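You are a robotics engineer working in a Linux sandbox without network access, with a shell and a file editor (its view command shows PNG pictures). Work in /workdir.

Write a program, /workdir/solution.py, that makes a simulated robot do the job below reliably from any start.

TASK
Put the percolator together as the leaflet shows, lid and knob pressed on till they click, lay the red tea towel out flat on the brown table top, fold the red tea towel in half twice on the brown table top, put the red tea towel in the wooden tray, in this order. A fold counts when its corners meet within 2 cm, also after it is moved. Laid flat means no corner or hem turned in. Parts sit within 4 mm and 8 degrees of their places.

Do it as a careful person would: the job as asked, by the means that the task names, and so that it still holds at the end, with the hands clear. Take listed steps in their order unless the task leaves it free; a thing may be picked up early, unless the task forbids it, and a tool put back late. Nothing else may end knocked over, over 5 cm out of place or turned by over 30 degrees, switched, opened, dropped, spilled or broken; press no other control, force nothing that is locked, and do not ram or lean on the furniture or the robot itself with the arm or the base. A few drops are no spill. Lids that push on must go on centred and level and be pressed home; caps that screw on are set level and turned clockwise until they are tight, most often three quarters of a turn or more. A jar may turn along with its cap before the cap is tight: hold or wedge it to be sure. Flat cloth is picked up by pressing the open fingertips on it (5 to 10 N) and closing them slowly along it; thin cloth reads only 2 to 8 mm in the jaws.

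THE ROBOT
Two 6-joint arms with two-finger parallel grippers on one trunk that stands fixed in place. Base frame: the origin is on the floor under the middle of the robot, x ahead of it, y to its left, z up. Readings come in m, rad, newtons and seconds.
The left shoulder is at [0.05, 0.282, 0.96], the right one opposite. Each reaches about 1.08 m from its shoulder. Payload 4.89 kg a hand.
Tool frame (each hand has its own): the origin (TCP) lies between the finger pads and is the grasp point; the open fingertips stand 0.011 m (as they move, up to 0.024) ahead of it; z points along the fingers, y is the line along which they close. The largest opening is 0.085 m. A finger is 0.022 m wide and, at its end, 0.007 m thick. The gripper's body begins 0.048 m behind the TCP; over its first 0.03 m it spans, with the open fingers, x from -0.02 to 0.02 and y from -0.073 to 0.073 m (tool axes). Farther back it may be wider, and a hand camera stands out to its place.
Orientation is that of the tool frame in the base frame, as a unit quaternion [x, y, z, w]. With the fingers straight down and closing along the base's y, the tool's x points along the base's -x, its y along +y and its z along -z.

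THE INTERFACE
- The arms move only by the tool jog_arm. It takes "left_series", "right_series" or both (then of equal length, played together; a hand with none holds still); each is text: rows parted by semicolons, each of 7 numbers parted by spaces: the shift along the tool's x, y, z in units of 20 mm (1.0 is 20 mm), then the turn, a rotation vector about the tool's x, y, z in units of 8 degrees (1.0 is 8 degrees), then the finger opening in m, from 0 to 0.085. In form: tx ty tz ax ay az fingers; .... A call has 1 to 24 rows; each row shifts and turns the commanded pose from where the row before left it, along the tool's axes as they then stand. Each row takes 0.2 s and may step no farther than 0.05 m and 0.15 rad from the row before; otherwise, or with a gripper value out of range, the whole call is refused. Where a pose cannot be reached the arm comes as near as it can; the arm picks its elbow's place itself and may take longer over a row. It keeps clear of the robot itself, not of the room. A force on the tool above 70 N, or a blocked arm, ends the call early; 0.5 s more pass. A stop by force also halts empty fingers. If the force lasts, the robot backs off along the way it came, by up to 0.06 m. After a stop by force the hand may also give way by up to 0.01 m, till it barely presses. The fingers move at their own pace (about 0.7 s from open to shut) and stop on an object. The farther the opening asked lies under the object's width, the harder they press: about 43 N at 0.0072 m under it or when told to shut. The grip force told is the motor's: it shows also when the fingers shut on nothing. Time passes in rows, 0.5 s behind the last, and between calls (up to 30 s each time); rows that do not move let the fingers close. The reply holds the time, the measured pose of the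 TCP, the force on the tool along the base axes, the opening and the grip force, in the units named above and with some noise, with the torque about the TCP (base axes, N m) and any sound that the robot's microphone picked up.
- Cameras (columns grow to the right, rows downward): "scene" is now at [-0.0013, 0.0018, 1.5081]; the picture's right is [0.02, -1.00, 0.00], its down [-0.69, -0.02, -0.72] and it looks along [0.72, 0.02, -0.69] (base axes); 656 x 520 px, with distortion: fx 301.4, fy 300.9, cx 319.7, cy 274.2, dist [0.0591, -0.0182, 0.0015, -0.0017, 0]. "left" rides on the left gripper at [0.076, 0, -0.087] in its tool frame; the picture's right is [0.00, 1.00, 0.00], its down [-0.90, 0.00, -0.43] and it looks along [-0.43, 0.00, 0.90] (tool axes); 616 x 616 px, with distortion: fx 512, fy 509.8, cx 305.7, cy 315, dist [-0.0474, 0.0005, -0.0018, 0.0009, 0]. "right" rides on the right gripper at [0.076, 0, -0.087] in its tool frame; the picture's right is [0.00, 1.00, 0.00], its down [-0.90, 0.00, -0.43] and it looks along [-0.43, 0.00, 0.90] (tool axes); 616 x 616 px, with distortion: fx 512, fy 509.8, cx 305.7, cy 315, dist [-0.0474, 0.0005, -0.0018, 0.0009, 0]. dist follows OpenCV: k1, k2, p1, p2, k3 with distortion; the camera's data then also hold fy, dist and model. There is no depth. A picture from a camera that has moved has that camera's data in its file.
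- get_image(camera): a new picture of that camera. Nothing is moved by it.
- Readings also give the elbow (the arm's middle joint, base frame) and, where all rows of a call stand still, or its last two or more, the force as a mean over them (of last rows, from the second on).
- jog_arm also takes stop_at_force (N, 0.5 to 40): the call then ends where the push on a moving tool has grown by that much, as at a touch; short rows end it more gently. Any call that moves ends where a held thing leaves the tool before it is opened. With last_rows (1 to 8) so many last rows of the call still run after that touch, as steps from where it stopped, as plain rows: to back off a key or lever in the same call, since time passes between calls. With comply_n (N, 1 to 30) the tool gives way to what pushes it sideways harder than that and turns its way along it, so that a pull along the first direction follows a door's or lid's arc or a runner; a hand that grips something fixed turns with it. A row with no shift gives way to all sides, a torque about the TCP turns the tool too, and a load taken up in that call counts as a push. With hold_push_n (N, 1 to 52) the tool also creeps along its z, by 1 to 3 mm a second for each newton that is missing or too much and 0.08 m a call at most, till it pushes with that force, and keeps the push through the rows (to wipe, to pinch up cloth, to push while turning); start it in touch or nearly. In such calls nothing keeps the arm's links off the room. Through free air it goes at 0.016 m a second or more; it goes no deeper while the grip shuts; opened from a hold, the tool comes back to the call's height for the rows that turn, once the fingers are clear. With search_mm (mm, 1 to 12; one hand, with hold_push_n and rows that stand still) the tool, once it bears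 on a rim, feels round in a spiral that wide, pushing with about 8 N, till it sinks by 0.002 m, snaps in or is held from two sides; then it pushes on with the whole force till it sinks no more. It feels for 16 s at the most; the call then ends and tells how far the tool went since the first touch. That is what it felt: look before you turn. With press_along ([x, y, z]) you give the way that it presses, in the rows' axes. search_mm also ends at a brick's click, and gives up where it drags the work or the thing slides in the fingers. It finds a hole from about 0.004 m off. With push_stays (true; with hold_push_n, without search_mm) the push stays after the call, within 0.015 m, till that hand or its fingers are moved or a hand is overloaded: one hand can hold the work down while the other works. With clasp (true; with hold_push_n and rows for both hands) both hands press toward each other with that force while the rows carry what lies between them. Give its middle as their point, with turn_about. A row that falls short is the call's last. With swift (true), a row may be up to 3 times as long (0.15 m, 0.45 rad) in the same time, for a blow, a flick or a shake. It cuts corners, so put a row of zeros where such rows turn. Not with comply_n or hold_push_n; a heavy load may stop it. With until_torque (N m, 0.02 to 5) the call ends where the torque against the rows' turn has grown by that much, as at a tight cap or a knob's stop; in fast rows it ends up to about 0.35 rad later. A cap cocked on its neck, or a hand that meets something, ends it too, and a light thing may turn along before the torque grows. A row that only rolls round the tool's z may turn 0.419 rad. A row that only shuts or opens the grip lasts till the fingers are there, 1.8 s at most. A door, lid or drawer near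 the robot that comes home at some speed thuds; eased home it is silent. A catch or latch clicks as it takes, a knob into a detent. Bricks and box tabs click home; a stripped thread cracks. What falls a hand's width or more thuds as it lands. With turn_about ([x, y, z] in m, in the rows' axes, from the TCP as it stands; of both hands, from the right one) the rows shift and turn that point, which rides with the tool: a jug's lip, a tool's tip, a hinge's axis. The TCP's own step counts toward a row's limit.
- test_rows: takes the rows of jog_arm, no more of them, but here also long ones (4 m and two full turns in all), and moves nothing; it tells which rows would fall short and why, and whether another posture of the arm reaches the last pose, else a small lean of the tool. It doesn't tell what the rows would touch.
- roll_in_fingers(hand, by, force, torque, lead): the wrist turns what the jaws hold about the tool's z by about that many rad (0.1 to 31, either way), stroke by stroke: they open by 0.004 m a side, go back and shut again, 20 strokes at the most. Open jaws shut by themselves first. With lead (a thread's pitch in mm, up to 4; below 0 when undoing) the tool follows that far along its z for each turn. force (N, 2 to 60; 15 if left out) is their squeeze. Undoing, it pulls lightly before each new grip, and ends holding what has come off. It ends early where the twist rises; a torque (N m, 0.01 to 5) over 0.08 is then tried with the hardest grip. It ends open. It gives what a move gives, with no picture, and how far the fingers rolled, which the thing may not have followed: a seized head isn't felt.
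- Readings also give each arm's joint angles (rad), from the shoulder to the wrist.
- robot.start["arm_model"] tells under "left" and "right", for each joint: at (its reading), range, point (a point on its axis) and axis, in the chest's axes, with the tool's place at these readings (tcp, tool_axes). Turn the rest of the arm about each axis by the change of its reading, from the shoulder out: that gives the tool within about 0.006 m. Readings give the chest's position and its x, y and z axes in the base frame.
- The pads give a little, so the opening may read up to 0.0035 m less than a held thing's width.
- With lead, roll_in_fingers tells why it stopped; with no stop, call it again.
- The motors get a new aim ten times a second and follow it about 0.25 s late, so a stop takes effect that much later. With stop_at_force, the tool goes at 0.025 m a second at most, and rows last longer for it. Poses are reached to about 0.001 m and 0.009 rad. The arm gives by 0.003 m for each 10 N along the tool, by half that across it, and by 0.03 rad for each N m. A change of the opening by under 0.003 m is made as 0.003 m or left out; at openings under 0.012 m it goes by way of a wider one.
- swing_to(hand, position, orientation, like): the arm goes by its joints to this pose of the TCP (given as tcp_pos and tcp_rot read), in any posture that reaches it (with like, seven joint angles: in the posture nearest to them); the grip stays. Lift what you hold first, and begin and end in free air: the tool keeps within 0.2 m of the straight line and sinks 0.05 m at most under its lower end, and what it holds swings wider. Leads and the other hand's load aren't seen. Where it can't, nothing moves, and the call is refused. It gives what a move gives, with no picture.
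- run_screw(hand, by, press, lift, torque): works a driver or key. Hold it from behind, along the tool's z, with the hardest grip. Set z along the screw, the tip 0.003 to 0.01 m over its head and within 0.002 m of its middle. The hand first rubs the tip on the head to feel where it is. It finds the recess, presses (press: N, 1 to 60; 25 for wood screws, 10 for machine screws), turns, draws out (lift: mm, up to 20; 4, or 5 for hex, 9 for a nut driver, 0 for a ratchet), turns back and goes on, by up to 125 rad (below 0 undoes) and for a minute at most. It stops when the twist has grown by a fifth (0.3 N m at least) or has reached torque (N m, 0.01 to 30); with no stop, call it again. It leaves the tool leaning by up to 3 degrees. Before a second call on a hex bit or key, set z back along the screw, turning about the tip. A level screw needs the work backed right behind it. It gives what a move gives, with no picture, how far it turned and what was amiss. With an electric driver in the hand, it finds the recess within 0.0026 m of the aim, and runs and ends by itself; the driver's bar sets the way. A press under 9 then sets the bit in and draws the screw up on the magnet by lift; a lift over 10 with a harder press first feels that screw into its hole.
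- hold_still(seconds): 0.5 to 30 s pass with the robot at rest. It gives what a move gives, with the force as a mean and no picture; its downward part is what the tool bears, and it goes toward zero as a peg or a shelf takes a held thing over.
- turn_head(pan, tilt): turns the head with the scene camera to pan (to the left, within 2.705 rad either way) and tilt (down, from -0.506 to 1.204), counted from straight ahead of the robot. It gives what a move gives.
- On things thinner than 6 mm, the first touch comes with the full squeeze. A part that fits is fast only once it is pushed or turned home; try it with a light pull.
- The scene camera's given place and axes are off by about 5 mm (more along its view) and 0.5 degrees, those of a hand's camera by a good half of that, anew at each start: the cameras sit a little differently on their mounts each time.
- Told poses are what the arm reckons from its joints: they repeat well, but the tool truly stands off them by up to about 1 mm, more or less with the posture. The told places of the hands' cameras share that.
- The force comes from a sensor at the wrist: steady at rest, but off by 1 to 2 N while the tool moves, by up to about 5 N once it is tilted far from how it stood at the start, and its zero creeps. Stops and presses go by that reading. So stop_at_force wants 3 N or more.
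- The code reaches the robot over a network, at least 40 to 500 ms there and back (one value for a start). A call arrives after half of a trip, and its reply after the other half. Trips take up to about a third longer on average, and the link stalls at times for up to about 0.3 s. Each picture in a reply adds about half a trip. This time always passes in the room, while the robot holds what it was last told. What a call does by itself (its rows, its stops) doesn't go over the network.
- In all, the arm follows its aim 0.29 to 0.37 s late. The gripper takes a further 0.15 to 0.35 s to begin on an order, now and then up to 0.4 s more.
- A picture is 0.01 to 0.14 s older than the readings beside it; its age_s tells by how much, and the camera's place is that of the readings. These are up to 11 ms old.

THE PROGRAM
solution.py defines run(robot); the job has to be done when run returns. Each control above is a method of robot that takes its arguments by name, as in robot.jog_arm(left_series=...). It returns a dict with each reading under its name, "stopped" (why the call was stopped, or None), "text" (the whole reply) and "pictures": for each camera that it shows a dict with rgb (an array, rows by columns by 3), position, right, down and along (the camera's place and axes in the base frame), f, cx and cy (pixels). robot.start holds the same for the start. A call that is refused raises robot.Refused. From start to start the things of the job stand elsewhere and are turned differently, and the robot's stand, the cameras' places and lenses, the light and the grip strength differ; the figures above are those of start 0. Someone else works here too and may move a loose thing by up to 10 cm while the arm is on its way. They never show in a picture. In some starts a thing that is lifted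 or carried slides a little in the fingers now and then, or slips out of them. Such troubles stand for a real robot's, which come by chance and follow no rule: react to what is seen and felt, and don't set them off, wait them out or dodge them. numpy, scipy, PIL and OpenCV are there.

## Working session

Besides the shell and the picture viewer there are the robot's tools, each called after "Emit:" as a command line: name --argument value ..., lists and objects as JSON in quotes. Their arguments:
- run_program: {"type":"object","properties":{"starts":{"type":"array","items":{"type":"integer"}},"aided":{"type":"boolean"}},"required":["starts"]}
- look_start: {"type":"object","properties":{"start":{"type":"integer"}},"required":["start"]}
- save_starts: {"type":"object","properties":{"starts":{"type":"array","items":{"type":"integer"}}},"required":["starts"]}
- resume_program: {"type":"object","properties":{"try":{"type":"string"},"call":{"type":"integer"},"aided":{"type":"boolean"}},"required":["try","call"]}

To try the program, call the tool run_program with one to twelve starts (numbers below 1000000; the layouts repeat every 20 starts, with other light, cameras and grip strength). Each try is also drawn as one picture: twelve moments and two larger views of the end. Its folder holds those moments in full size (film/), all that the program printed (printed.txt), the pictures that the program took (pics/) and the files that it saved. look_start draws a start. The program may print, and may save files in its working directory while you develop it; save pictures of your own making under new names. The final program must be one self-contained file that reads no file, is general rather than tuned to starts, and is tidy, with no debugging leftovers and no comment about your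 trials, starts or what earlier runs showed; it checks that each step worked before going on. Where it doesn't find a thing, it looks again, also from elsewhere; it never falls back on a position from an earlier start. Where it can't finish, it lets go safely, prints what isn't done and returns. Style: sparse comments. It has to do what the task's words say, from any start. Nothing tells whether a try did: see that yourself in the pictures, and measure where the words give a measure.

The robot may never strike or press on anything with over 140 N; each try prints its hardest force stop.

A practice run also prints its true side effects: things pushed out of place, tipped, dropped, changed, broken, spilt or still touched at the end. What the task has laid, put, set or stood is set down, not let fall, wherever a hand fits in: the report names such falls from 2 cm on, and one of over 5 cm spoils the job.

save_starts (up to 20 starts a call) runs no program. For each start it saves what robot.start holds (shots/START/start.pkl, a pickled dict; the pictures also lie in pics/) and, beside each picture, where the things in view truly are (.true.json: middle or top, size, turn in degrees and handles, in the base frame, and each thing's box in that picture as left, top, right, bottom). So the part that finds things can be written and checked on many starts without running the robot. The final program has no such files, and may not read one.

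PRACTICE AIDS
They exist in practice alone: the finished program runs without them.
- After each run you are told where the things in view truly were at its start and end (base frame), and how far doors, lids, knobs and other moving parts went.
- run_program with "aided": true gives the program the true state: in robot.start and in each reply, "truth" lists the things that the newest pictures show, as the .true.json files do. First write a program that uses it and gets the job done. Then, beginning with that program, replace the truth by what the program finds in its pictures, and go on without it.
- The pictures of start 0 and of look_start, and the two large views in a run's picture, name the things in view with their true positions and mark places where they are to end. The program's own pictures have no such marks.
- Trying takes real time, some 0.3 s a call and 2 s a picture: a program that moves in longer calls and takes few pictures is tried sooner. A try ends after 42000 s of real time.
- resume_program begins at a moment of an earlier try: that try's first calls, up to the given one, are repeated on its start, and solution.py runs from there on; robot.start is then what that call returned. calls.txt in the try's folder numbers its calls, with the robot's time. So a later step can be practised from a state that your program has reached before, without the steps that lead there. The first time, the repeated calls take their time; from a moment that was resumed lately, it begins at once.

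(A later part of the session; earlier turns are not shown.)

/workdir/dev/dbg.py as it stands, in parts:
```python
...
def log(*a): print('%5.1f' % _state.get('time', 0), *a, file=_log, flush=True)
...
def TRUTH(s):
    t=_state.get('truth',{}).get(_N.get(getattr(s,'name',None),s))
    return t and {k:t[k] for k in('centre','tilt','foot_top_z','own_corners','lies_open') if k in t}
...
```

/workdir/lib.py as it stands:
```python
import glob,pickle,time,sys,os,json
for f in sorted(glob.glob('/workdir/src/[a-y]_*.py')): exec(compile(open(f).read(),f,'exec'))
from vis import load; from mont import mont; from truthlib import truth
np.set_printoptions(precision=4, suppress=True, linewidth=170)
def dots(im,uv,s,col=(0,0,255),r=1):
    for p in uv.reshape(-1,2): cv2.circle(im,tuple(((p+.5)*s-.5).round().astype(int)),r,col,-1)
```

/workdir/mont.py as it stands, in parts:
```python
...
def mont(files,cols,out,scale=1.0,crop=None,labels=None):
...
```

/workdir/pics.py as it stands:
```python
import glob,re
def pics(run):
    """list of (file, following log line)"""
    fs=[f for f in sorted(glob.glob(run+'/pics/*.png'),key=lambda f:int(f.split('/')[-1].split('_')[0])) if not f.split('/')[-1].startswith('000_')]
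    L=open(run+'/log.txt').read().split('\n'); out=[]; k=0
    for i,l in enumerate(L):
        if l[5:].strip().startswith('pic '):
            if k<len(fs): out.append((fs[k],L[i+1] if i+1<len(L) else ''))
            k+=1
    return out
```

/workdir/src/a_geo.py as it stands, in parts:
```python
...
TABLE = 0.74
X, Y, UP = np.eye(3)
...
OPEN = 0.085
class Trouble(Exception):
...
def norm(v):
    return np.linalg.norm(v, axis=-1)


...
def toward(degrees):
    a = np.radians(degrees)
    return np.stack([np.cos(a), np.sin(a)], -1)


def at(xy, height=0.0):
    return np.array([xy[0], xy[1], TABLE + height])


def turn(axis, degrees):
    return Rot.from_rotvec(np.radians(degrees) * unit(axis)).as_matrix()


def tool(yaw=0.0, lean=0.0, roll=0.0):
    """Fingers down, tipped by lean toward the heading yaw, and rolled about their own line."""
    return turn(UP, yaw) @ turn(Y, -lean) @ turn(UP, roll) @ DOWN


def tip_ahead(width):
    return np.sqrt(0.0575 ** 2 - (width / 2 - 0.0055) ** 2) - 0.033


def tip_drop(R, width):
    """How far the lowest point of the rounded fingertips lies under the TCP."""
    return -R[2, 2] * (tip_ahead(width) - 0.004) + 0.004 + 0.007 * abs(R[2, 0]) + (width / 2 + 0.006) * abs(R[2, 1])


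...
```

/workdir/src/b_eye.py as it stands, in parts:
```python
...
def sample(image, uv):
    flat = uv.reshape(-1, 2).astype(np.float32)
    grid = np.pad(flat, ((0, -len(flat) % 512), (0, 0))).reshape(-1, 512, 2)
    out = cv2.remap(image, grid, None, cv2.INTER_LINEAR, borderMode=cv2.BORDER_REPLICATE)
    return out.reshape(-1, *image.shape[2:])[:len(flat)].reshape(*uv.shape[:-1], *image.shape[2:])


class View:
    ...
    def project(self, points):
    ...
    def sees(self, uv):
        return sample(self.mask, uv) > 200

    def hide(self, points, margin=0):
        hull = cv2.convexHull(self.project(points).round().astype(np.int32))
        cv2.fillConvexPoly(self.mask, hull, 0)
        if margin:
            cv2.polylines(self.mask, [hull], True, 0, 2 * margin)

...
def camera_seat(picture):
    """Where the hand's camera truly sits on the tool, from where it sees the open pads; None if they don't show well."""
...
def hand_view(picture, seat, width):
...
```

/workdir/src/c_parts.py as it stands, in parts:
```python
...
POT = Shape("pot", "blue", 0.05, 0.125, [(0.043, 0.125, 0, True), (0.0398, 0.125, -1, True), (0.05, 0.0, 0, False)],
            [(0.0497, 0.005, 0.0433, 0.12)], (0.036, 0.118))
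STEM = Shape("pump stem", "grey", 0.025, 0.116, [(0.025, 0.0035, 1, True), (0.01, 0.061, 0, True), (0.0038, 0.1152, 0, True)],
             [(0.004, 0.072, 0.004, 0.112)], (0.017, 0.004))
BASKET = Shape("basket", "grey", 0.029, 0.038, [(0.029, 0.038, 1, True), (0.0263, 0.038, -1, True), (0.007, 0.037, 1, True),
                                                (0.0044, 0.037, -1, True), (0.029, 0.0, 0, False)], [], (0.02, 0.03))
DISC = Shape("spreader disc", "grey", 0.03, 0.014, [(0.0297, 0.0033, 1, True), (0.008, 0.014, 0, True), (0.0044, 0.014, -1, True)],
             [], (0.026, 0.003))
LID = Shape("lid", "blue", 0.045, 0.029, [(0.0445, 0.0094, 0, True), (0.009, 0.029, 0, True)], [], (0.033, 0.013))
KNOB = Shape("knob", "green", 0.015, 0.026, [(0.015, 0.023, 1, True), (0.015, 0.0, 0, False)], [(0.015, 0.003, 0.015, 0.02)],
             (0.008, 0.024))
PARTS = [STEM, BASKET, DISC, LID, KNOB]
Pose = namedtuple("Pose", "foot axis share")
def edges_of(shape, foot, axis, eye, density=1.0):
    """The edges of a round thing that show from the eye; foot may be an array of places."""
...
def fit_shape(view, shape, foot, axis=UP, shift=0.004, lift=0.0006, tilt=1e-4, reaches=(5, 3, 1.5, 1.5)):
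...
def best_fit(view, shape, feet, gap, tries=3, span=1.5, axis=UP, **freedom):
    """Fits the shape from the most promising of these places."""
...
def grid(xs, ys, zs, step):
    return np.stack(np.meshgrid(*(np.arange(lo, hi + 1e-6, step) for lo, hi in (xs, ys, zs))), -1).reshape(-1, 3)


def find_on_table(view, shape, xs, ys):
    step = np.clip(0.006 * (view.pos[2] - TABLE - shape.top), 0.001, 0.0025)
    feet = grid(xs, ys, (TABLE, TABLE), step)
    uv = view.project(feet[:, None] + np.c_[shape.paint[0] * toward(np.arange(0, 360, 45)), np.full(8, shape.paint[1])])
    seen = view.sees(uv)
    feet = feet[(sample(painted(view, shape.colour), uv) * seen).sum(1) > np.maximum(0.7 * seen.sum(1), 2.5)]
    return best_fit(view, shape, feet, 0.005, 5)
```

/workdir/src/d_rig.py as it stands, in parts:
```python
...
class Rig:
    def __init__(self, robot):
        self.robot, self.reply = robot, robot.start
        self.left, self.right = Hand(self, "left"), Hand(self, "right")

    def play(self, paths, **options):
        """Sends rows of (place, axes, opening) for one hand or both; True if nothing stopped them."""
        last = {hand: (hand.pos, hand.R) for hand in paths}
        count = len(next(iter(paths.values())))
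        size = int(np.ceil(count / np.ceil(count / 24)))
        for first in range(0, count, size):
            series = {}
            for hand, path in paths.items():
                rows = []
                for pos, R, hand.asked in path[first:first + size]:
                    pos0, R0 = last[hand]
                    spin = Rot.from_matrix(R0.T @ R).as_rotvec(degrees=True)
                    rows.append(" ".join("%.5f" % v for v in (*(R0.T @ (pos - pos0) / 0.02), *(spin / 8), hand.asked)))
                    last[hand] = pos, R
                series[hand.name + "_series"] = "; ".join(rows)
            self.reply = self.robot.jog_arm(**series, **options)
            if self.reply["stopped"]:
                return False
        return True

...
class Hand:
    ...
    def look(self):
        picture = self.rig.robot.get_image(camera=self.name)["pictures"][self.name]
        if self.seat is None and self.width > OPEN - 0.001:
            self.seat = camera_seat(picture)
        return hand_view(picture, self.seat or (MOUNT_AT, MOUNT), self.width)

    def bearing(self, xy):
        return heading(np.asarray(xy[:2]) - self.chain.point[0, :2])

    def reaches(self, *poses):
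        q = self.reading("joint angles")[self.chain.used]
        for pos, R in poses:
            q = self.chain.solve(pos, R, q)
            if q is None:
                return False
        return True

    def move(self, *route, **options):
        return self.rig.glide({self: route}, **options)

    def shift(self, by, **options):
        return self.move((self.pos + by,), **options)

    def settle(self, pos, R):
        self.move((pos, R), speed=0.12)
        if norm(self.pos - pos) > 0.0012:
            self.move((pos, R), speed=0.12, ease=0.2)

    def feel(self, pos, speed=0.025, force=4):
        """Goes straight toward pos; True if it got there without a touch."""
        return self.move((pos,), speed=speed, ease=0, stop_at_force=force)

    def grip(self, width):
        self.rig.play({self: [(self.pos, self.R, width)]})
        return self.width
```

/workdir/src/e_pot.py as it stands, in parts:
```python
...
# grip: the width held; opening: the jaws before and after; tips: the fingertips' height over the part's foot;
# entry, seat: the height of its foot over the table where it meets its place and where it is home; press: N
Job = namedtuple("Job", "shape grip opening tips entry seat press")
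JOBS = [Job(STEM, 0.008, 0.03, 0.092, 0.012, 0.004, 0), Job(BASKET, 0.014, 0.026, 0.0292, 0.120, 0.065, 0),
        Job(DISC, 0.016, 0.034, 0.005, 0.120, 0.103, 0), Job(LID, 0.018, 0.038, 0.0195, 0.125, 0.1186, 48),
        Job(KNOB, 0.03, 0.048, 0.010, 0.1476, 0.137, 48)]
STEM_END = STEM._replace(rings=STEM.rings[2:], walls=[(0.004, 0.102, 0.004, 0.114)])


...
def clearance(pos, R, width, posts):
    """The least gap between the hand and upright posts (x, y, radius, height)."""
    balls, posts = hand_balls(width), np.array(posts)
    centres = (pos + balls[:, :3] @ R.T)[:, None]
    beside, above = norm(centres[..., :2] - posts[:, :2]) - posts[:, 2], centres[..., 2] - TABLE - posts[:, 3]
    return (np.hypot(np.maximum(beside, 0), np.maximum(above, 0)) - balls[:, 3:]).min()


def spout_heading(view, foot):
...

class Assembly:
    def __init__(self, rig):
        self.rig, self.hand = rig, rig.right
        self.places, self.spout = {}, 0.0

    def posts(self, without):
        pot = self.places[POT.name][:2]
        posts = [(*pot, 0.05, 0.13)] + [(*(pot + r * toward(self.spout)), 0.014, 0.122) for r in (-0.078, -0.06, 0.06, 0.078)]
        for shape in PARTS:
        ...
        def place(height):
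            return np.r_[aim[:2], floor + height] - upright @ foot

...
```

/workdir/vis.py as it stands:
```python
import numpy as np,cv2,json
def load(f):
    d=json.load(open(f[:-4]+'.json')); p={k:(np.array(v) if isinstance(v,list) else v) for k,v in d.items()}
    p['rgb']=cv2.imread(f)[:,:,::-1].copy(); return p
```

```bash
cd /workdir && for s in 21 23 25 26 27 28 30 31 33 34 36; do echo -n "$s: "; grep -E " (seat|in) False" runs/009_start$s/log.txt | awk -F'[][]' '{split($2,a," "); printf "%.1f ",a[3]}'; echo -n " | held "; grep -E " held " runs/009_start$s/log.txt | awk -F'[][]' '{split($2,a," "); printf "(%.1f %.1f %.1f)%s ",a[1],a[2],a[3],$5}'; echo; done
cat > t8.py <<'E'
exec(open('lib.py').read())
from pics import pics
ims=[];labs=[]
for s in (21,25,28,30,33,34):
    run='runs/009_start%d'%s
    seat=camera_seat(load(run+'/pics/000_right.png'))
    k=0
    for f,l in pics(run):
        if ' held ' not in l: continue
        job=JOBS[k];k+=1
        view=hand_view(load(f),seat,job.grip)
        R=view.tool_R; foot=R.T@(-UP*(job.tips+tip_drop(R,job.grip))); axis=R.T@UP
        plain=job.shape._replace(rings=[(r,h,0,w) for r,h,_,w in job.shape.rings])
        out=[]
        for sh in (job.shape,plain):
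            t=time.time()
            feet=view.tool_pos+(foot+grid((-.006,.006),(0,0),(-.004,.008),0.001))@R.T
            p=best_fit(view,sh,feet,0.002,axis=R@axis,shift=0.002,lift=0.002,tilt=0.04)
            out.append('%s %s %.2f'%(((R.T@(p.foot-view.tool_pos)-foot)*1000).round(1),(p.axis[:2]*57).round(1),p.share))
        print(s,job.shape.name,*out,sep=' | ')
        im=cv2.imread(f); dots(im,view.project(edges_of(sh,p.foot,p.axis,view.pos)[0]),1,r=2); ims.append(im);labs.append('%d %.2f'%(s,p.share))
mont(ims,5,'v/a.png',0.42,labels=labs)
E
python3 t8.py
```

```text
21: 4.7 65.0 103.7 119.3 139.2  | held (-0.0 -0.5 -0.4) 0.66 (0.2 -0.2 -0.2) 0.82 (0.1 -0.6 -0.2) 0.61 (0.1 -0.0 -0.1) 0.85 (-0.1 0.1 -0.0) 0.63 
23: 4.1 64.6 102.7 119.2 138.4  | held (-0.2 1.0 0.0) 0.61 (0.0 -0.6 0.4) 0.84 (0.5 0.7 -2.3) 0.46 (-0.0 0.1 0.6) 0.89 (0.6 -0.6 -0.2) 0.58 
25: 4.5 65.0 102.9 119.2 144.7  | held (-1.1 -0.1 -0.4) 0.67 (0.1 0.1 -0.0) 0.88 (-0.1 -0.2 0.0) 0.75 (-0.2 0.2 0.4) 0.87 (0.0 -0.2 -0.1) 0.65 
26: 4.5 65.1 103.0 119.6 138.4  | held (-0.9 0.1 -0.1) 0.76 (-0.5 0.1 0.5) 0.89 (-0.4 -0.6 0.3) 0.82 (-0.6 -0.2 0.6) 0.97 (-1.0 -0.8 0.2) 0.62 
27: 4.2 65.0 103.6 119.2 138.6  | held (-0.7 -0.4 -0.2) 0.72 (-0.7 -0.5 0.2) 0.81 (-0.3 -0.8 -0.2) 0.7 (-0.7 0.1 0.2) 0.93 (-0.8 -0.2 0.1) 0.62 
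28: 3.7 64.6 102.7 118.9 138.4  | held (0.5 0.2 -0.6) 0.72 (1.1 -0.1 0.0) 0.79 (1.0 0.6 -1.7) 0.38 (0.2 0.0 0.4) 0.89 (-0.3 0.9 -0.1) 0.53 
30: 7.3 64.7 103.1 122.4 138.6  | held (1.3 -0.5 -1.5) 0.56 (0.7 -0.1 0.0) 0.88 (1.0 0.3 -0.0) 0.77 (0.7 -0.3 0.7) 0.95 (0.8 -0.3 0.1) 0.63 
31: 4.4 65.1 103.3 118.9 138.9  | held (-0.6 -0.9 0.1) 0.72 (-0.2 -0.4 0.4) 0.85 (-0.5 0.0 -0.0) 0.7 (-0.2 -0.2 0.2) 0.59 (-1.0 0.2 0.4) 0.62 
33: 4.5 64.8 102.9 119.2 138.5  | held (-0.7 -0.3 -0.3) 0.8 (-0.6 -0.4 0.3) 0.9 (-0.8 -0.3 0.3) 0.73 (-0.8 0.3 0.3) 0.84 (-0.7 0.0 0.2) 0.71 
34: 6.5 65.2 109.3 121.6 145.6  | held (-0.9 -0.8 -1.8) 0.81 (-1.3 0.4 -0.2) 0.86 (-0.0 -0.3 -0.1) 0.16 (-1.2 -0.8 0.2) 0.56 (-1.7 -0.6 0.1) 0.62 
36: 4.4 65.0 103.2 119.1 138.3  | held (-0.7 -0.8 -0.4) 0.73 (-0.6 -0.2 0.2) 0.89 (-0.4 0.7 -0.2) 0.8 (-1.0 -0.6 0.8) 0.93 (-0.2 -0.0 0.1) 0.74 
21 | pump stem | [ 0.   1.2 -0.9] [-0.2 -0.7] 0.65 | [ 0.1  1.2 -1. ] [-0.2 -0.7] 0.67
21 | basket | [ 0.7 -0.3 -0. ] [0.1 0.3] 0.83 | [ 0.7 -0.3  0. ] [0.1 0.3] 0.93
21 | spreader disc | [-0.1  0.2 -0.6] [ 0.1 -0.2] 0.62 | [-0.1  0.3 -0.3] [ 0.7 -0.4] 0.72
21 | lid | [-0.3  0.6  0. ] [ 0.2 -0.9] 0.86 | [-0.3  0.6  0. ] [ 0.2 -0.9] 0.86
21 | knob | [0.1 0.  0.7] [-0.5 -0.1] 0.61 | [-0.   0.   1.1] [-0.6 -0. ] 0.78
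25 | pump stem | [ 1.4 -0.1 -3.5] [-0.5 -0.2] 0.72 | [ 1.4 -0.1 -3.4] [-0.5 -0.2] 0.77
25 | basket | [ 0.  -0.2  0.6] [-0.1  0.2] 0.89 | [ 0.  -0.2  0.6] [-0.1  0.2] 0.93
25 | spreader disc | [-0.7 -0.1 -0.3] [-0.4  0.1] 0.75 | [-0.7 -0.1 -0.4] [-0.4  0.1] 0.81
25 | lid | [-0.6  0.1  0. ] [-0.1 -0.1] 0.86 | [-0.6  0.1  0. ] [-0.1 -0.1] 0.86
25 | knob | [ 0.2 -0.1 -0.7] [-0.2  0.3] 0.66 | [ 0.2 -0.1 -0.6] [-0.   0.2] 0.77
28 | pump stem | [ 0.7 -0.1 -1.9] [-0.9 -0.2] 0.65 | [ 0.2 -0.2 -0.7] [-0.3  0. ] 0.72
28 | basket | [ 1.8 -0.   0.5] [-0.1  0.1] 0.79 | [ 1.8 -0.   0.5] [-0.   0.1] 0.94
28 | spreader disc | [ 0.7 -0.1 -2.1] [-1.7  0.1] 0.48 | [ 0.3 -0.  -2.4] [-3.3 -0.6] 0.80
28 | lid | [ 0.3  0.3 -0.3] [ 0.2 -0.4] 0.88 | [ 0.3  0.3 -0.3] [ 0.2 -0.4] 0.88
28 | knob | [-0.6  0.1 -0.6] [-0.7 -0.6] 0.50 | [-1.1  0.2  0.8] [-0.  -0.6] 0.80
30 | pump stem | [ 1.4  0.2 -3.9] [-0.4 -0.1] 0.66 | [ 0.   0.  -0.5] [-0.5 -0.1] 0.69
30 | basket | [0.4 0.1 0. ] [-0.1 -0.1] 0.87 | [0.3 0.1 0.1] [-0.1 -0.2] 0.95
30 | spreader disc | [0.7 0.1 0.7] [-0.  -0.1] 0.77 | [0.6 0.1 0.8] [ 0.1 -0.3] 0.86
30 | lid | [1.  0.1 0.3] [ 0.2 -0.2] 0.95 | [1.  0.1 0.3] [ 0.2 -0.2] 0.95
30 | knob | [ 0.5 -0.  -0.4] [-0.6 -0.2] 0.64 | [ 0.3 -0.   0.3] [-0.2  0.1] 0.69
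33 | pump stem | [ 0.5 -0.3 -1. ] [-0.1  0.1] 0.78 | [ 0.5 -0.3 -1. ] [-0.1  0.1] 0.78
33 | basket | [-1.1 -0.2  0.9] [-0.5  0.2] 0.90 | [-1.1 -0.2  0.9] [-0.5  0.2] 0.95
33 | spreader disc | [-1.1 -0.1  0.4] [0.  0.1] 0.74 | [-1.1 -0.1  0.3] [0.  0.1] 0.79
33 | lid | [-0.7 -0.   0.4] [ 0.6 -0.1] 0.83 | [-0.7 -0.   0.4] [ 0.6 -0.1] 0.83
33 | knob | [-0.4  0.  -0. ] [-0.4 -0.1] 0.71 | [-0.3  0.  -0.1] [ 0.4 -0.1] 0.91
34 | pump stem | [ 0.1  0.3 -2.5] [-0.2 -0.1] 0.79 | [ 0.1  0.3 -2.4] [-0.2 -0.1] 0.83
34 | basket | [-1.6  0.2  0.2] [ 0.1 -0.4] 0.86 | [-1.6  0.2  0.3] [ 0.2 -0.4] 0.96
34 | spreader disc | [-0.6 -0.   4.6] [2.1 0.3] 0.77 | [-0.6 -0.   4.6] [2.1 0.3] 0.77
34 | lid | [-1.7  0.1  0.7] [-0.  -0.2] 0.92 | [-1.7  0.1  0.7] [-0.  -0.2] 0.92
34 | knob | [-1.5 -0.   0.2] [ 0.1 -0.1] 0.63 | [-1.8  0.   1. ] [ 0.5 -0.1] 0.80
```

View /workdir/v/a.png

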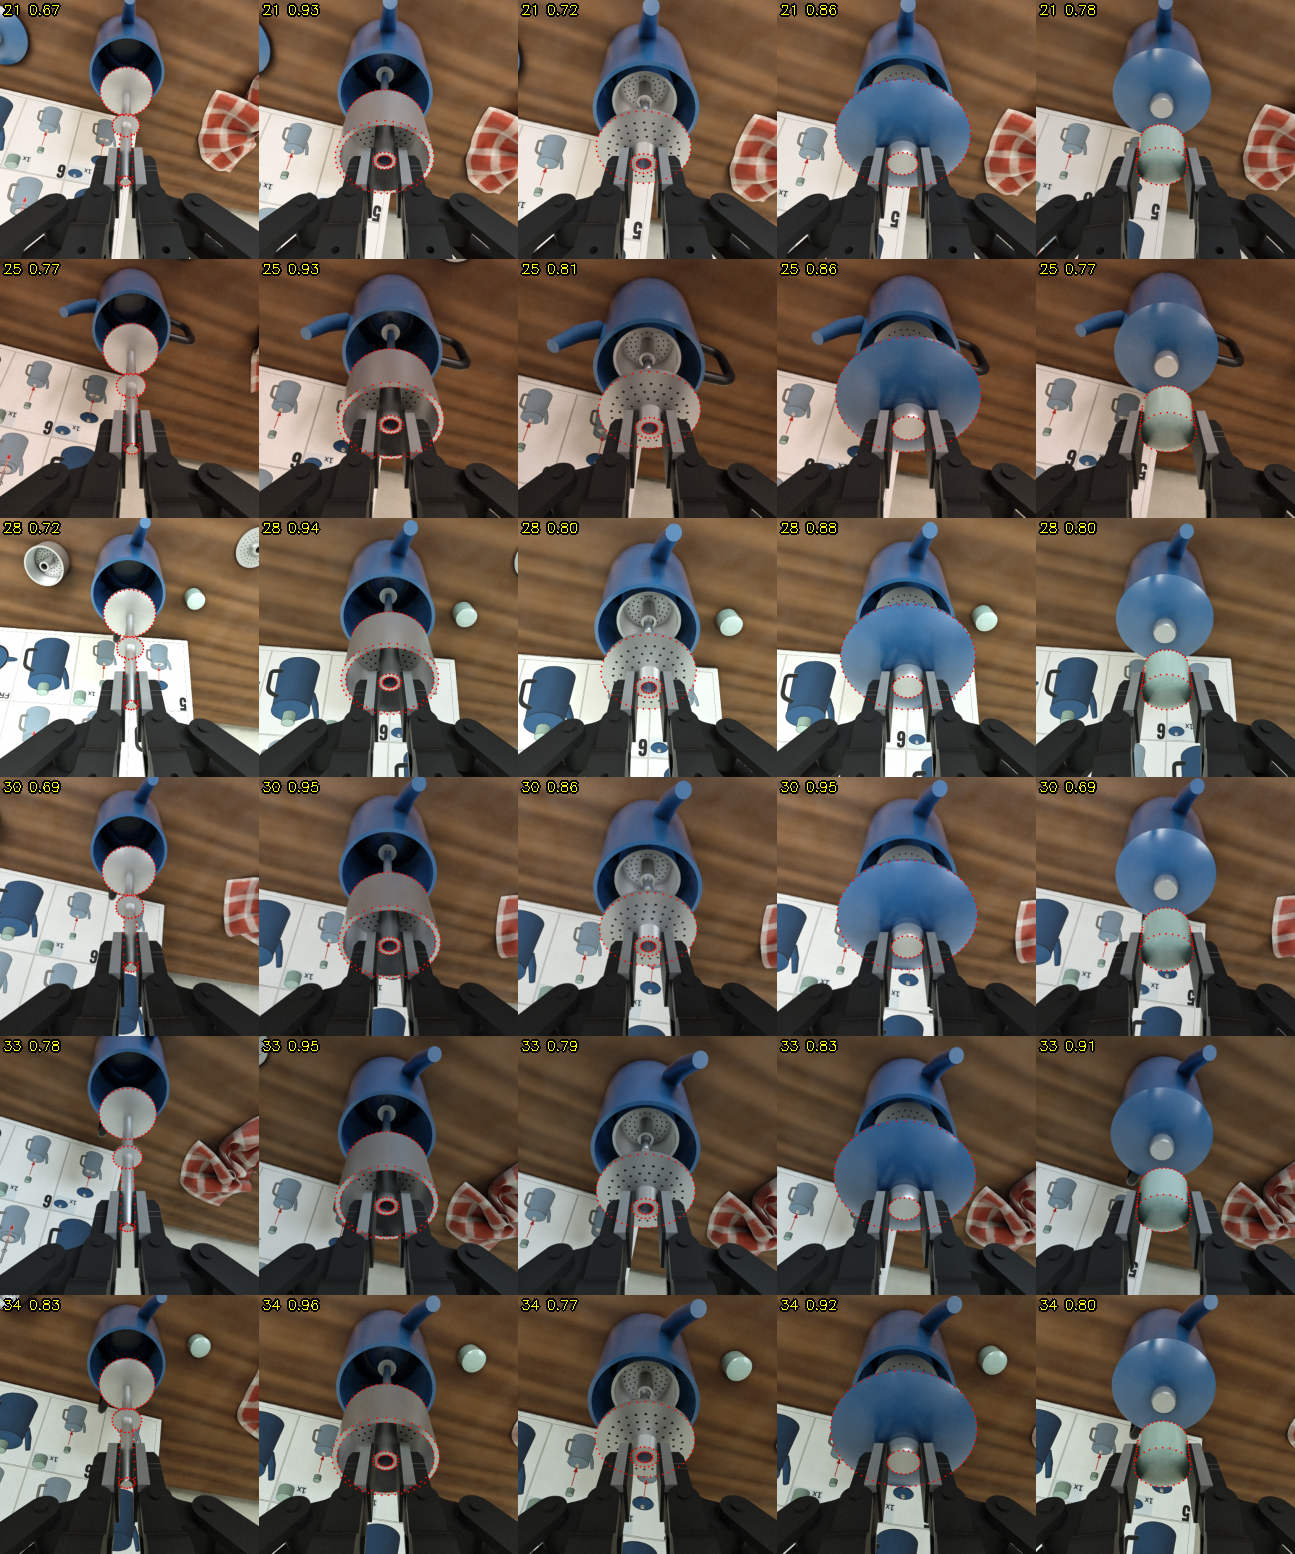

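```bash
cd /workdir && python3 - <<'E'
import re
s=open('src/e_pot.py').read()
head=s[:s.index('class Assembly:')].replace('''STEM_END = STEM._replace(rings=STEM.rings[2:], walls=[(0.004, 0.102, 0.004, 0.114)])
''','''LID_SEAT = JOBS[3].seat
''').replace('''# entry, seat: the height of its foot over the table where it meets its place and where it is home; press: N
Job = namedtuple("Job", "shape grip opening tips entry seat press")
JOBS = [Job(STEM, 0.008, 0.03, 0.092, 0.012, 0.004, 0), Job(BASKET, 0.014, 0.026, 0.0292, 0.120, 0.065, 0),
        Job(DISC, 0.016, 0.034, 0.005, 0.120, 0.103, 0), Job(LID, 0.018, 0.038, 0.0195, 0.125, 0.1186, 48),
        Job(KNOB, 0.03, 0.048, 0.010, 0.1476, 0.137, 48)]''','''# entry, seat: the height of its foot over the table where it meets its place and where it is home
Job = namedtuple("Job", "shape grip opening tips entry seat clicks")
JOBS = [Job(STEM, 0.008, 0.03, 0.092, 0.012, 0.004, False), Job(BASKET, 0.014, 0.026, 0.0292, 0.120, 0.065, False),
        Job(DISC, 0.016, 0.034, 0.005, 0.120, 0.103, False), Job(LID, 0.018, 0.038, 0.0195, 0.125, 0.1186, True),
        Job(KNOB, 0.03, 0.048, 0.010, 0.1476, 0.137, True)]''')
body='''def right_edge(view):
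    """Where the table ends on the right: the wood's grain runs along y, so the first sharp change along y is its edge."""
    ys = np.arange(-0.36, -0.66, -0.002)
    uv = view.project(np.stack([*np.meshgrid(np.arange(0.66, 0.92, 0.004), ys), np.full((len(ys), 65), TABLE)], -1))
    tone, seen = sample(view.tone, uv), view.sees(uv)
    both = seen[3:] & seen[:-3]
    share = (both & (norm(tone[3:] - tone[:-3]) > 0.5)).sum(1) / np.maximum(both.sum(1), 15)
    ends = np.flatnonzero((share > 0.7) | (both.sum(1) < 15))
    return ys[ends[0] if len(ends) else -1]


class Assembly:
    def __init__(self, rig):
        self.rig, self.hand = rig, rig.right
        self.places, self.spout, self.stem_off, self.done = {}, 0.0, np.zeros(3), []

    def pot_posts(self):
        pot = self.places[POT.name][:2]
        return [(*pot, 0.05, 0.135), (*pot, 0.016, 0.165 if KNOB in self.done else 0.135)] + [
            (*(pot + r * toward(self.spout)), 0.014, 0.122) for r in (-0.078, -0.06, 0.06, 0.078)]

    def posts(self, without):
        return self.pot_posts() + [(*self.places[s.name][:2], s.radius, s.top) for s in PARTS if s is not without and s not in self.done]

    def travel(self, pos, R, width=None, height=0.2):
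        hand = self.hand
        z = max(TABLE + height, min(hand.pos[2], pos[2]))
        return hand.move((np.r_[hand.pos[:2], max(z, hand.pos[2])],), (np.r_[pos[:2], max(z, pos[2])], R, width), (pos,))

    def locate(self, view, shape, span=None):
        """Finds a thing on the table, anywhere or within span of its last place, and notes where it stands."""
        xs, ys = ((0.62, 1.05), (-0.6, 0.3)) if span is None else self.places[shape.name][:2, None] + [-span, span]
        lidded = shape is POT and LID in self.done
        found = find_on_table(view, LID if lidded else shape, xs, ys, LID_SEAT * lidded)
        log("locate", shape.name, span, found.foot, round(found.share, 2))
        if found.share < (0.64 if span is None else 0.58):
            return None
        self.places[shape.name] = at(found.foot)
        if shape is POT and span is None:
            self.spout = spout_heading(view, at(found.foot))
        return found.foot - UP * LID_SEAT * lidded

    def survey(self, wanted):
        """Looks over the table from one place after another, till the wanted things are found."""
        missing = list(wanted)
        spots = [(0.7, -0.3, 0), (0.83, -0.3, 10), (0.82, -0.05, 10), (0.7, -0.04, 0), (0.7, 0.14, 0), (0.7, -0.46, 0),
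                 (0.84, -0.46, 10), (0.76, -0.18, 5)]
        if wanted[0].name in self.places:
            x, y = self.places[wanted[0].name][:2]
            spots.insert(0, (np.clip(x - 0.03, 0.68, 0.84), y, 3))
        for x, y, lean in spots:
            self.travel(at((x, y), 0.31), tool(0, lean), OPEN if self.hand.asked > 0 else None)
            view = self.hand.look()
            missing = [shape for shape in missing if self.locate(view, shape) is None]
            if not missing:
                return
        raise Trouble("the %s was not found standing on the table" % missing[0].name)

    def held_at(self, job, foot, R):
        return foot + UP * (job.tips + tip_drop(R, job.grip))

    def plan(self, job):
        """The tool's axes for taking the part and for setting it in the pot."""
        hand, foot, pot = self.hand, self.places[job.shape.name], self.places[POT.name]
        options = []
        for lean in (10, 18, 26, 34):
            for swing in (0, 20, -20, 40, -40, 60, -60, 80, -80, 100, -100):
                R = tool(hand.bearing(foot) + swing, lean)
                gap = min(clearance(self.held_at(job, foot, R) + UP * h, R, job.opening, self.posts(job.shape)) for h in (0, 0.03, 0.06))
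                options.append((lean / 10 + abs(swing) / 50 + 400 * max(0, 0.015 - gap), lean, R))
        for _, lean, R in sorted(options, key=lambda o: o[0]):
            over = tool(hand.bearing(pot), lean)
            if hand.reaches((self.held_at(job, foot, R), R), (self.held_at(job, foot + UP * 0.17, R), R),
                            (self.held_at(job, pot + UP * (max(job.entry, 0.125) + 0.05), over), over)):
                return R, over
        raise Trouble("the %s is out of reach" % job.shape.name)

    def take(self, job):
        """Grips the part; gives the axes to carry it with and its pose in the tool, or None."""
        hand, shape = self.hand, job.shape
        R, over = self.plan(job)
        self.travel(at(self.places[shape.name], shape.top + 0.045), R, job.opening)
        foot = self.locate(hand.look(), shape, 0.02)
        if foot is None:
            return None
        grasp = self.held_at(job, foot, R)
        hand.settle(np.r_[grasp[:2], TABLE + shape.top + 0.004 + tip_drop(R, job.opening)], R)
        hand.feel(grasp)
        log("down", (hand.pos - grasp) * 1000, hand.force)
        if norm(hand.pos - grasp) < 0.003 and abs(hand.grip(0) - job.grip) < 0.005:
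            return over, Pose(hand.R.T @ (foot - hand.pos), hand.R.T @ UP, 1.0)
        hand.grip(job.opening)
        return None

    def in_hand(self, view, shape, held):
        """The part's pose in the tool as the picture shows it, for it may have slid."""
        plain = shape._replace(rings=[(r, h, 0, whole) for r, h, _, whole in shape.rings])
        best = held._replace(share=0.5)
        for slant in (0, 5, -5, 11, -11):
            T = turn(Y, slant)
            feet = view.tool_pos + (T @ held.foot + grid((-0.006, 0.006), (0, 0), (-0.003, 0.009), 0.001)) @ view.tool_R.T
            found = best_fit(view, plain, feet, 0.002, axis=view.tool_R @ T @ held.axis, shift=0.002, lift=0.002, tilt=0.04)
            if found.share > best.share:
                best = Pose(view.tool_R.T @ (found.foot - view.tool_pos), view.tool_R.T @ found.axis, found.share)
            if best.share > 0.62:
                break
        log("held", (best.foot - held.foot) * 1000, np.degrees(best.axis - held.axis), round(best.share, 2))
        return best

    def press(self, push):
        hand = self.hand
        self.rig.play({hand: [(hand.pos, hand.R, 0)] * 5}, hold_push_n=push, press_along=list(-hand.R[2]))
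        log("press", push, hand.pos, hand.force, hand.width)

    def insert(self, job, R, held):
        """Brings the held part to its seat; False if it left the fingers on the way."""
        hand, shape = self.hand, job.shape
        for nudge in (0 * X, 0 * X, X, -X, Y, -Y):
            for _ in range(3):
                over = self.places[POT.name] + UP * (max(job.entry, 0.125) + 0.045) - R @ held.foot
                self.travel(over, R, height=over[2] - TABLE)
                if abs(hand.width - job.grip) > 0.005:
                    return False
                view = hand.look()
                held = self.in_hand(view, shape, held)
                view.hide(edges_of(shape, view.tool_pos + view.tool_R @ held.foot, view.tool_R @ held.axis, view.pos)[0], 3)
                pot = self.locate(view, POT, 0.012)
                if pot is not None:
                    break
                self.survey([POT])
            else:
                raise Trouble("the pot was not found")
            upright = Rot.align_vectors([UP], [R @ held.axis])[0].as_matrix() @ R
            base = pot + 0.002 * nudge + self.stem_off * (shape in (BASKET, DISC)) - upright @ held.foot
            hand.settle(base + UP * (job.entry + 0.005), upright)
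            rest, snaps = hand.force[2], self.rig.snaps
            if hand.feel(base + UP * max(job.entry - 0.006, job.seat - 0.004), 0.01) and job.entry - job.seat > 0.003:
                hand.feel(base + UP * (job.seat - 0.005), 0.02)
            log("in", (hand.pos - base) * 1000, hand.force)
            if abs(hand.width - job.grip) > 0.005:
                return False
            if job.clicks:
                self.press(20)
            if self.rig.snaps > snaps or hand.pos[2] - base[2] < job.seat + (0.004 if job.clicks else 0.008):
                for push in (35, 46) * job.clicks:
                    if self.rig.snaps == snaps:
                        self.press(push)
                hand.bear(rest + 1)
                hand.grip(job.grip + 0.008)
                hand.move((at(hand.pos, max(0.125, job.seat + shape.top) + 0.06),))
                if job.clicks and self.rig.snaps == snaps:
                    self.push_home(job)
                return True
            hand.bear(rest)
        raise Trouble("the %s would not go into its place" % shape.name)

    def push_home(self, job):
        """Presses on the part's top with the shut fingers."""
        hand, pot = self.hand, self.places[POT.name]
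        R = tool(hand.bearing(pot), 10)
        top = at(pot, job.seat + job.shape.top + tip_drop(R, 0)) - R[:, 2] * [1, 1, 0] * tip_ahead(0)
        hand.move((top + UP * 0.015, R, 0))
        rest = hand.force[2]
        hand.feel(top - UP * 0.005)
        self.press(52)
        hand.bear(rest)
        hand.move((hand.pos + UP * 0.04, None, job.opening))

    def seated(self, job):
        """Looks whether the part sits in its place."""
        view, shape = self.hand.look(), job.shape
        pot = self.places[POT.name]
        if not job.clicks:
            pot = fit_shape(view, POT, pot, lift=0.002).foot
        found = best_fit(view, shape, grid(*(pot[:2, None] + [-0.005, 0.005]), [pot[2] + job.seat] * 2, 0.0007), 0.002, lift=0.001)
        off = (found.foot - pot) * [1, 1, 0]
        log("seated", (found.foot - pot) * 1000, round(found.share, 2), TRUTH(shape))
        if shape in (STEM, BASKET) and found.share > 0.45:
            self.stem_off = off
        return found.share > (0.35 if shape is STEM else 0.5) and norm(off) < 0.005

    def fit(self, job):
        for attempt in range(5):
            if attempt:
                self.survey([job.shape, POT])
            taken = self.take(job)
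            if taken and self.insert(job, *taken):
                if self.seated(job):
                    return
            elif taken:
                self.hand.move((at(self.hand.pos, 0.22), None, job.opening))
        raise Trouble("the %s is not in its place" % job.shape.name)

    def run(self):
        self.survey([POT] + PARTS)
        for job in JOBS:
            log("==", job.shape.name)
            self.fit(job)
            self.done.append(job.shape)

    def slide(self, goal):
        """Leads the finished percolator over the table by its knob, with a light pull that also tries the knob and the lid."""
        hand, job = self.hand, JOBS[-1]
        for _ in range(4):
            pot = self.places[POT.name]
            R = next((R for R in (tool(hand.bearing(pot), lean) for lean in (10, 18, 26))
                      if hand.reaches((at(pot, 0.24), R), (at(goal, 0.24), R))), tool(hand.bearing(pot), 34))
            self.travel(at(pot, 0.215), R, job.opening, 0.215)
            pot = self.locate(hand.look(), POT, 0.02)
            if pot is None:
                self.survey([POT])
                continue
            grasp = self.held_at(job, pot + UP * job.seat, R)
            hand.settle(grasp + UP * 0.022, R)
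            hand.feel(grasp)
            rest = hand.force[2]
            fast = abs(hand.grip(0) - job.grip) < 0.005 and hand.bear(rest - 2.5)
            log("pull", fast, hand.force, (hand.pos - grasp) * 1000)
            if fast:
                hand.shift(at(goal) - at(pot), speed=0.07)
                self.places[POT.name] = at(pot + hand.pos - grasp)
                log("slid", hand.force, (hand.pos - grasp) * 1000)
            else:
                hand.feel(grasp - UP * 0.003)
            hand.bear(rest + 1)
            hand.grip(job.opening)
            hand.move((at(hand.pos, 0.215),))
            if not fast:
                self.push_home(job)
            elif self.locate(hand.look(), POT, 0.01) is not None and self.seated(job) and norm(self.places[POT.name] - at(goal)) < 0.015:
                return
        raise Trouble("the percolator's lid and knob don't hold")

    def make_room(self):
        """Sets the percolator aside; gives the place where it stood."""
        home = self.places[POT.name]
        self.travel(at((0.74, -0.46), 0.31), tool(), OPEN)
        edge = right_edge(self.hand.look())
        log("edge", edge)
        self.slide((min(home[0], 0.85), min(home[1], max(edge + 0.075, -0.46))))
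        return home
'''
open('src/e_pot.py','w').write(head+body)
s=open('src/c_parts.py').read()
s=s.replace('''def find_on_table(view, shape, xs, ys):
    step = np.clip(0.006 * (view.pos[2] - TABLE - shape.top), 0.001, 0.0025)
    feet = grid(xs, ys, (TABLE, TABLE), step)''','''def find_on_table(view, shape, xs, ys, height=0.0):
    step = np.clip(0.006 * (view.pos[2] - TABLE - height - shape.top), 0.001, 0.0025)
    feet = grid(xs, ys, [TABLE + height] * 2, step)''')
open('src/c_parts.py','w').write(s)
s=open('src/d_rig.py').read()
s=s.replace("self.robot, self.reply = robot, robot.start\n","self.robot, self.reply, self.snaps = robot, robot.start, 0\n")
s=s.replace('''            if self.reply["stopped"]:
''','''            self.snaps += "snap" in self.reply["text"]
            if self.reply["stopped"]:
''')
s=s.replace('''    def grip(self, width):''','''    def bear(self, force):
        """Rises or sinks a little, till the wrist reads this upward force; True if it does."""
        for _ in range(3):
            extra = self.force[2] - force
            if abs(extra) < 1.2:
                break
            self.shift(UP * 0.00055 * extra, speed=0.03, ease=0.2)
        return abs(self.force[2] - force) < 1.5

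    def grip(self, width):''')
open('src/d_rig.py','w').write(s)
E
cat > t8.py <<'E'
exec(open('lib.py').read())
from pics import pics
for s in (21,23,25,26,27,28,30,31,33,34,36):
    run='runs/009_start%d'%s
    seat=camera_seat(load(run+'/pics/000_right.png'))
    out=[]
    for f,l in pics(run):
        v=hand_view(load(f),seat,0.085)
        if 'survey' in l and v.tool_pos[1]<-0.25: out.append((v.tool_pos[:2].round(2).tolist(),round(right_edge(v),3)))
    print(s,out)
E
python3 t8.py
```

```text
21 [([0.74, -0.3], np.float64(-0.558))]
23 [([0.74, -0.3], np.float64(-0.556)), ([0.74, -0.3], np.float64(-0.554))]
25 [([0.74, -0.3], np.float64(-0.556))]
26 [([0.74, -0.3], np.float64(-0.558)), ([0.84, -0.4], np.float64(-0.574)), ([0.74, -0.3], np.float64(-0.558))]
27 [([0.74, -0.3], np.float64(-0.564))]
28 [([0.74, -0.3], np.float64(-0.564))]
30 [([0.74, -0.3], np.float64(-0.556))]
31 [([0.74, -0.3], np.float64(-0.562))]
33 [([0.74, -0.3], np.float64(-0.474))]
34 [([0.74, -0.3], np.float64(-0.522))]
36 [([0.74, -0.3], np.float64(-0.562)), ([0.84, -0.4], np.float64(-0.572))]
```

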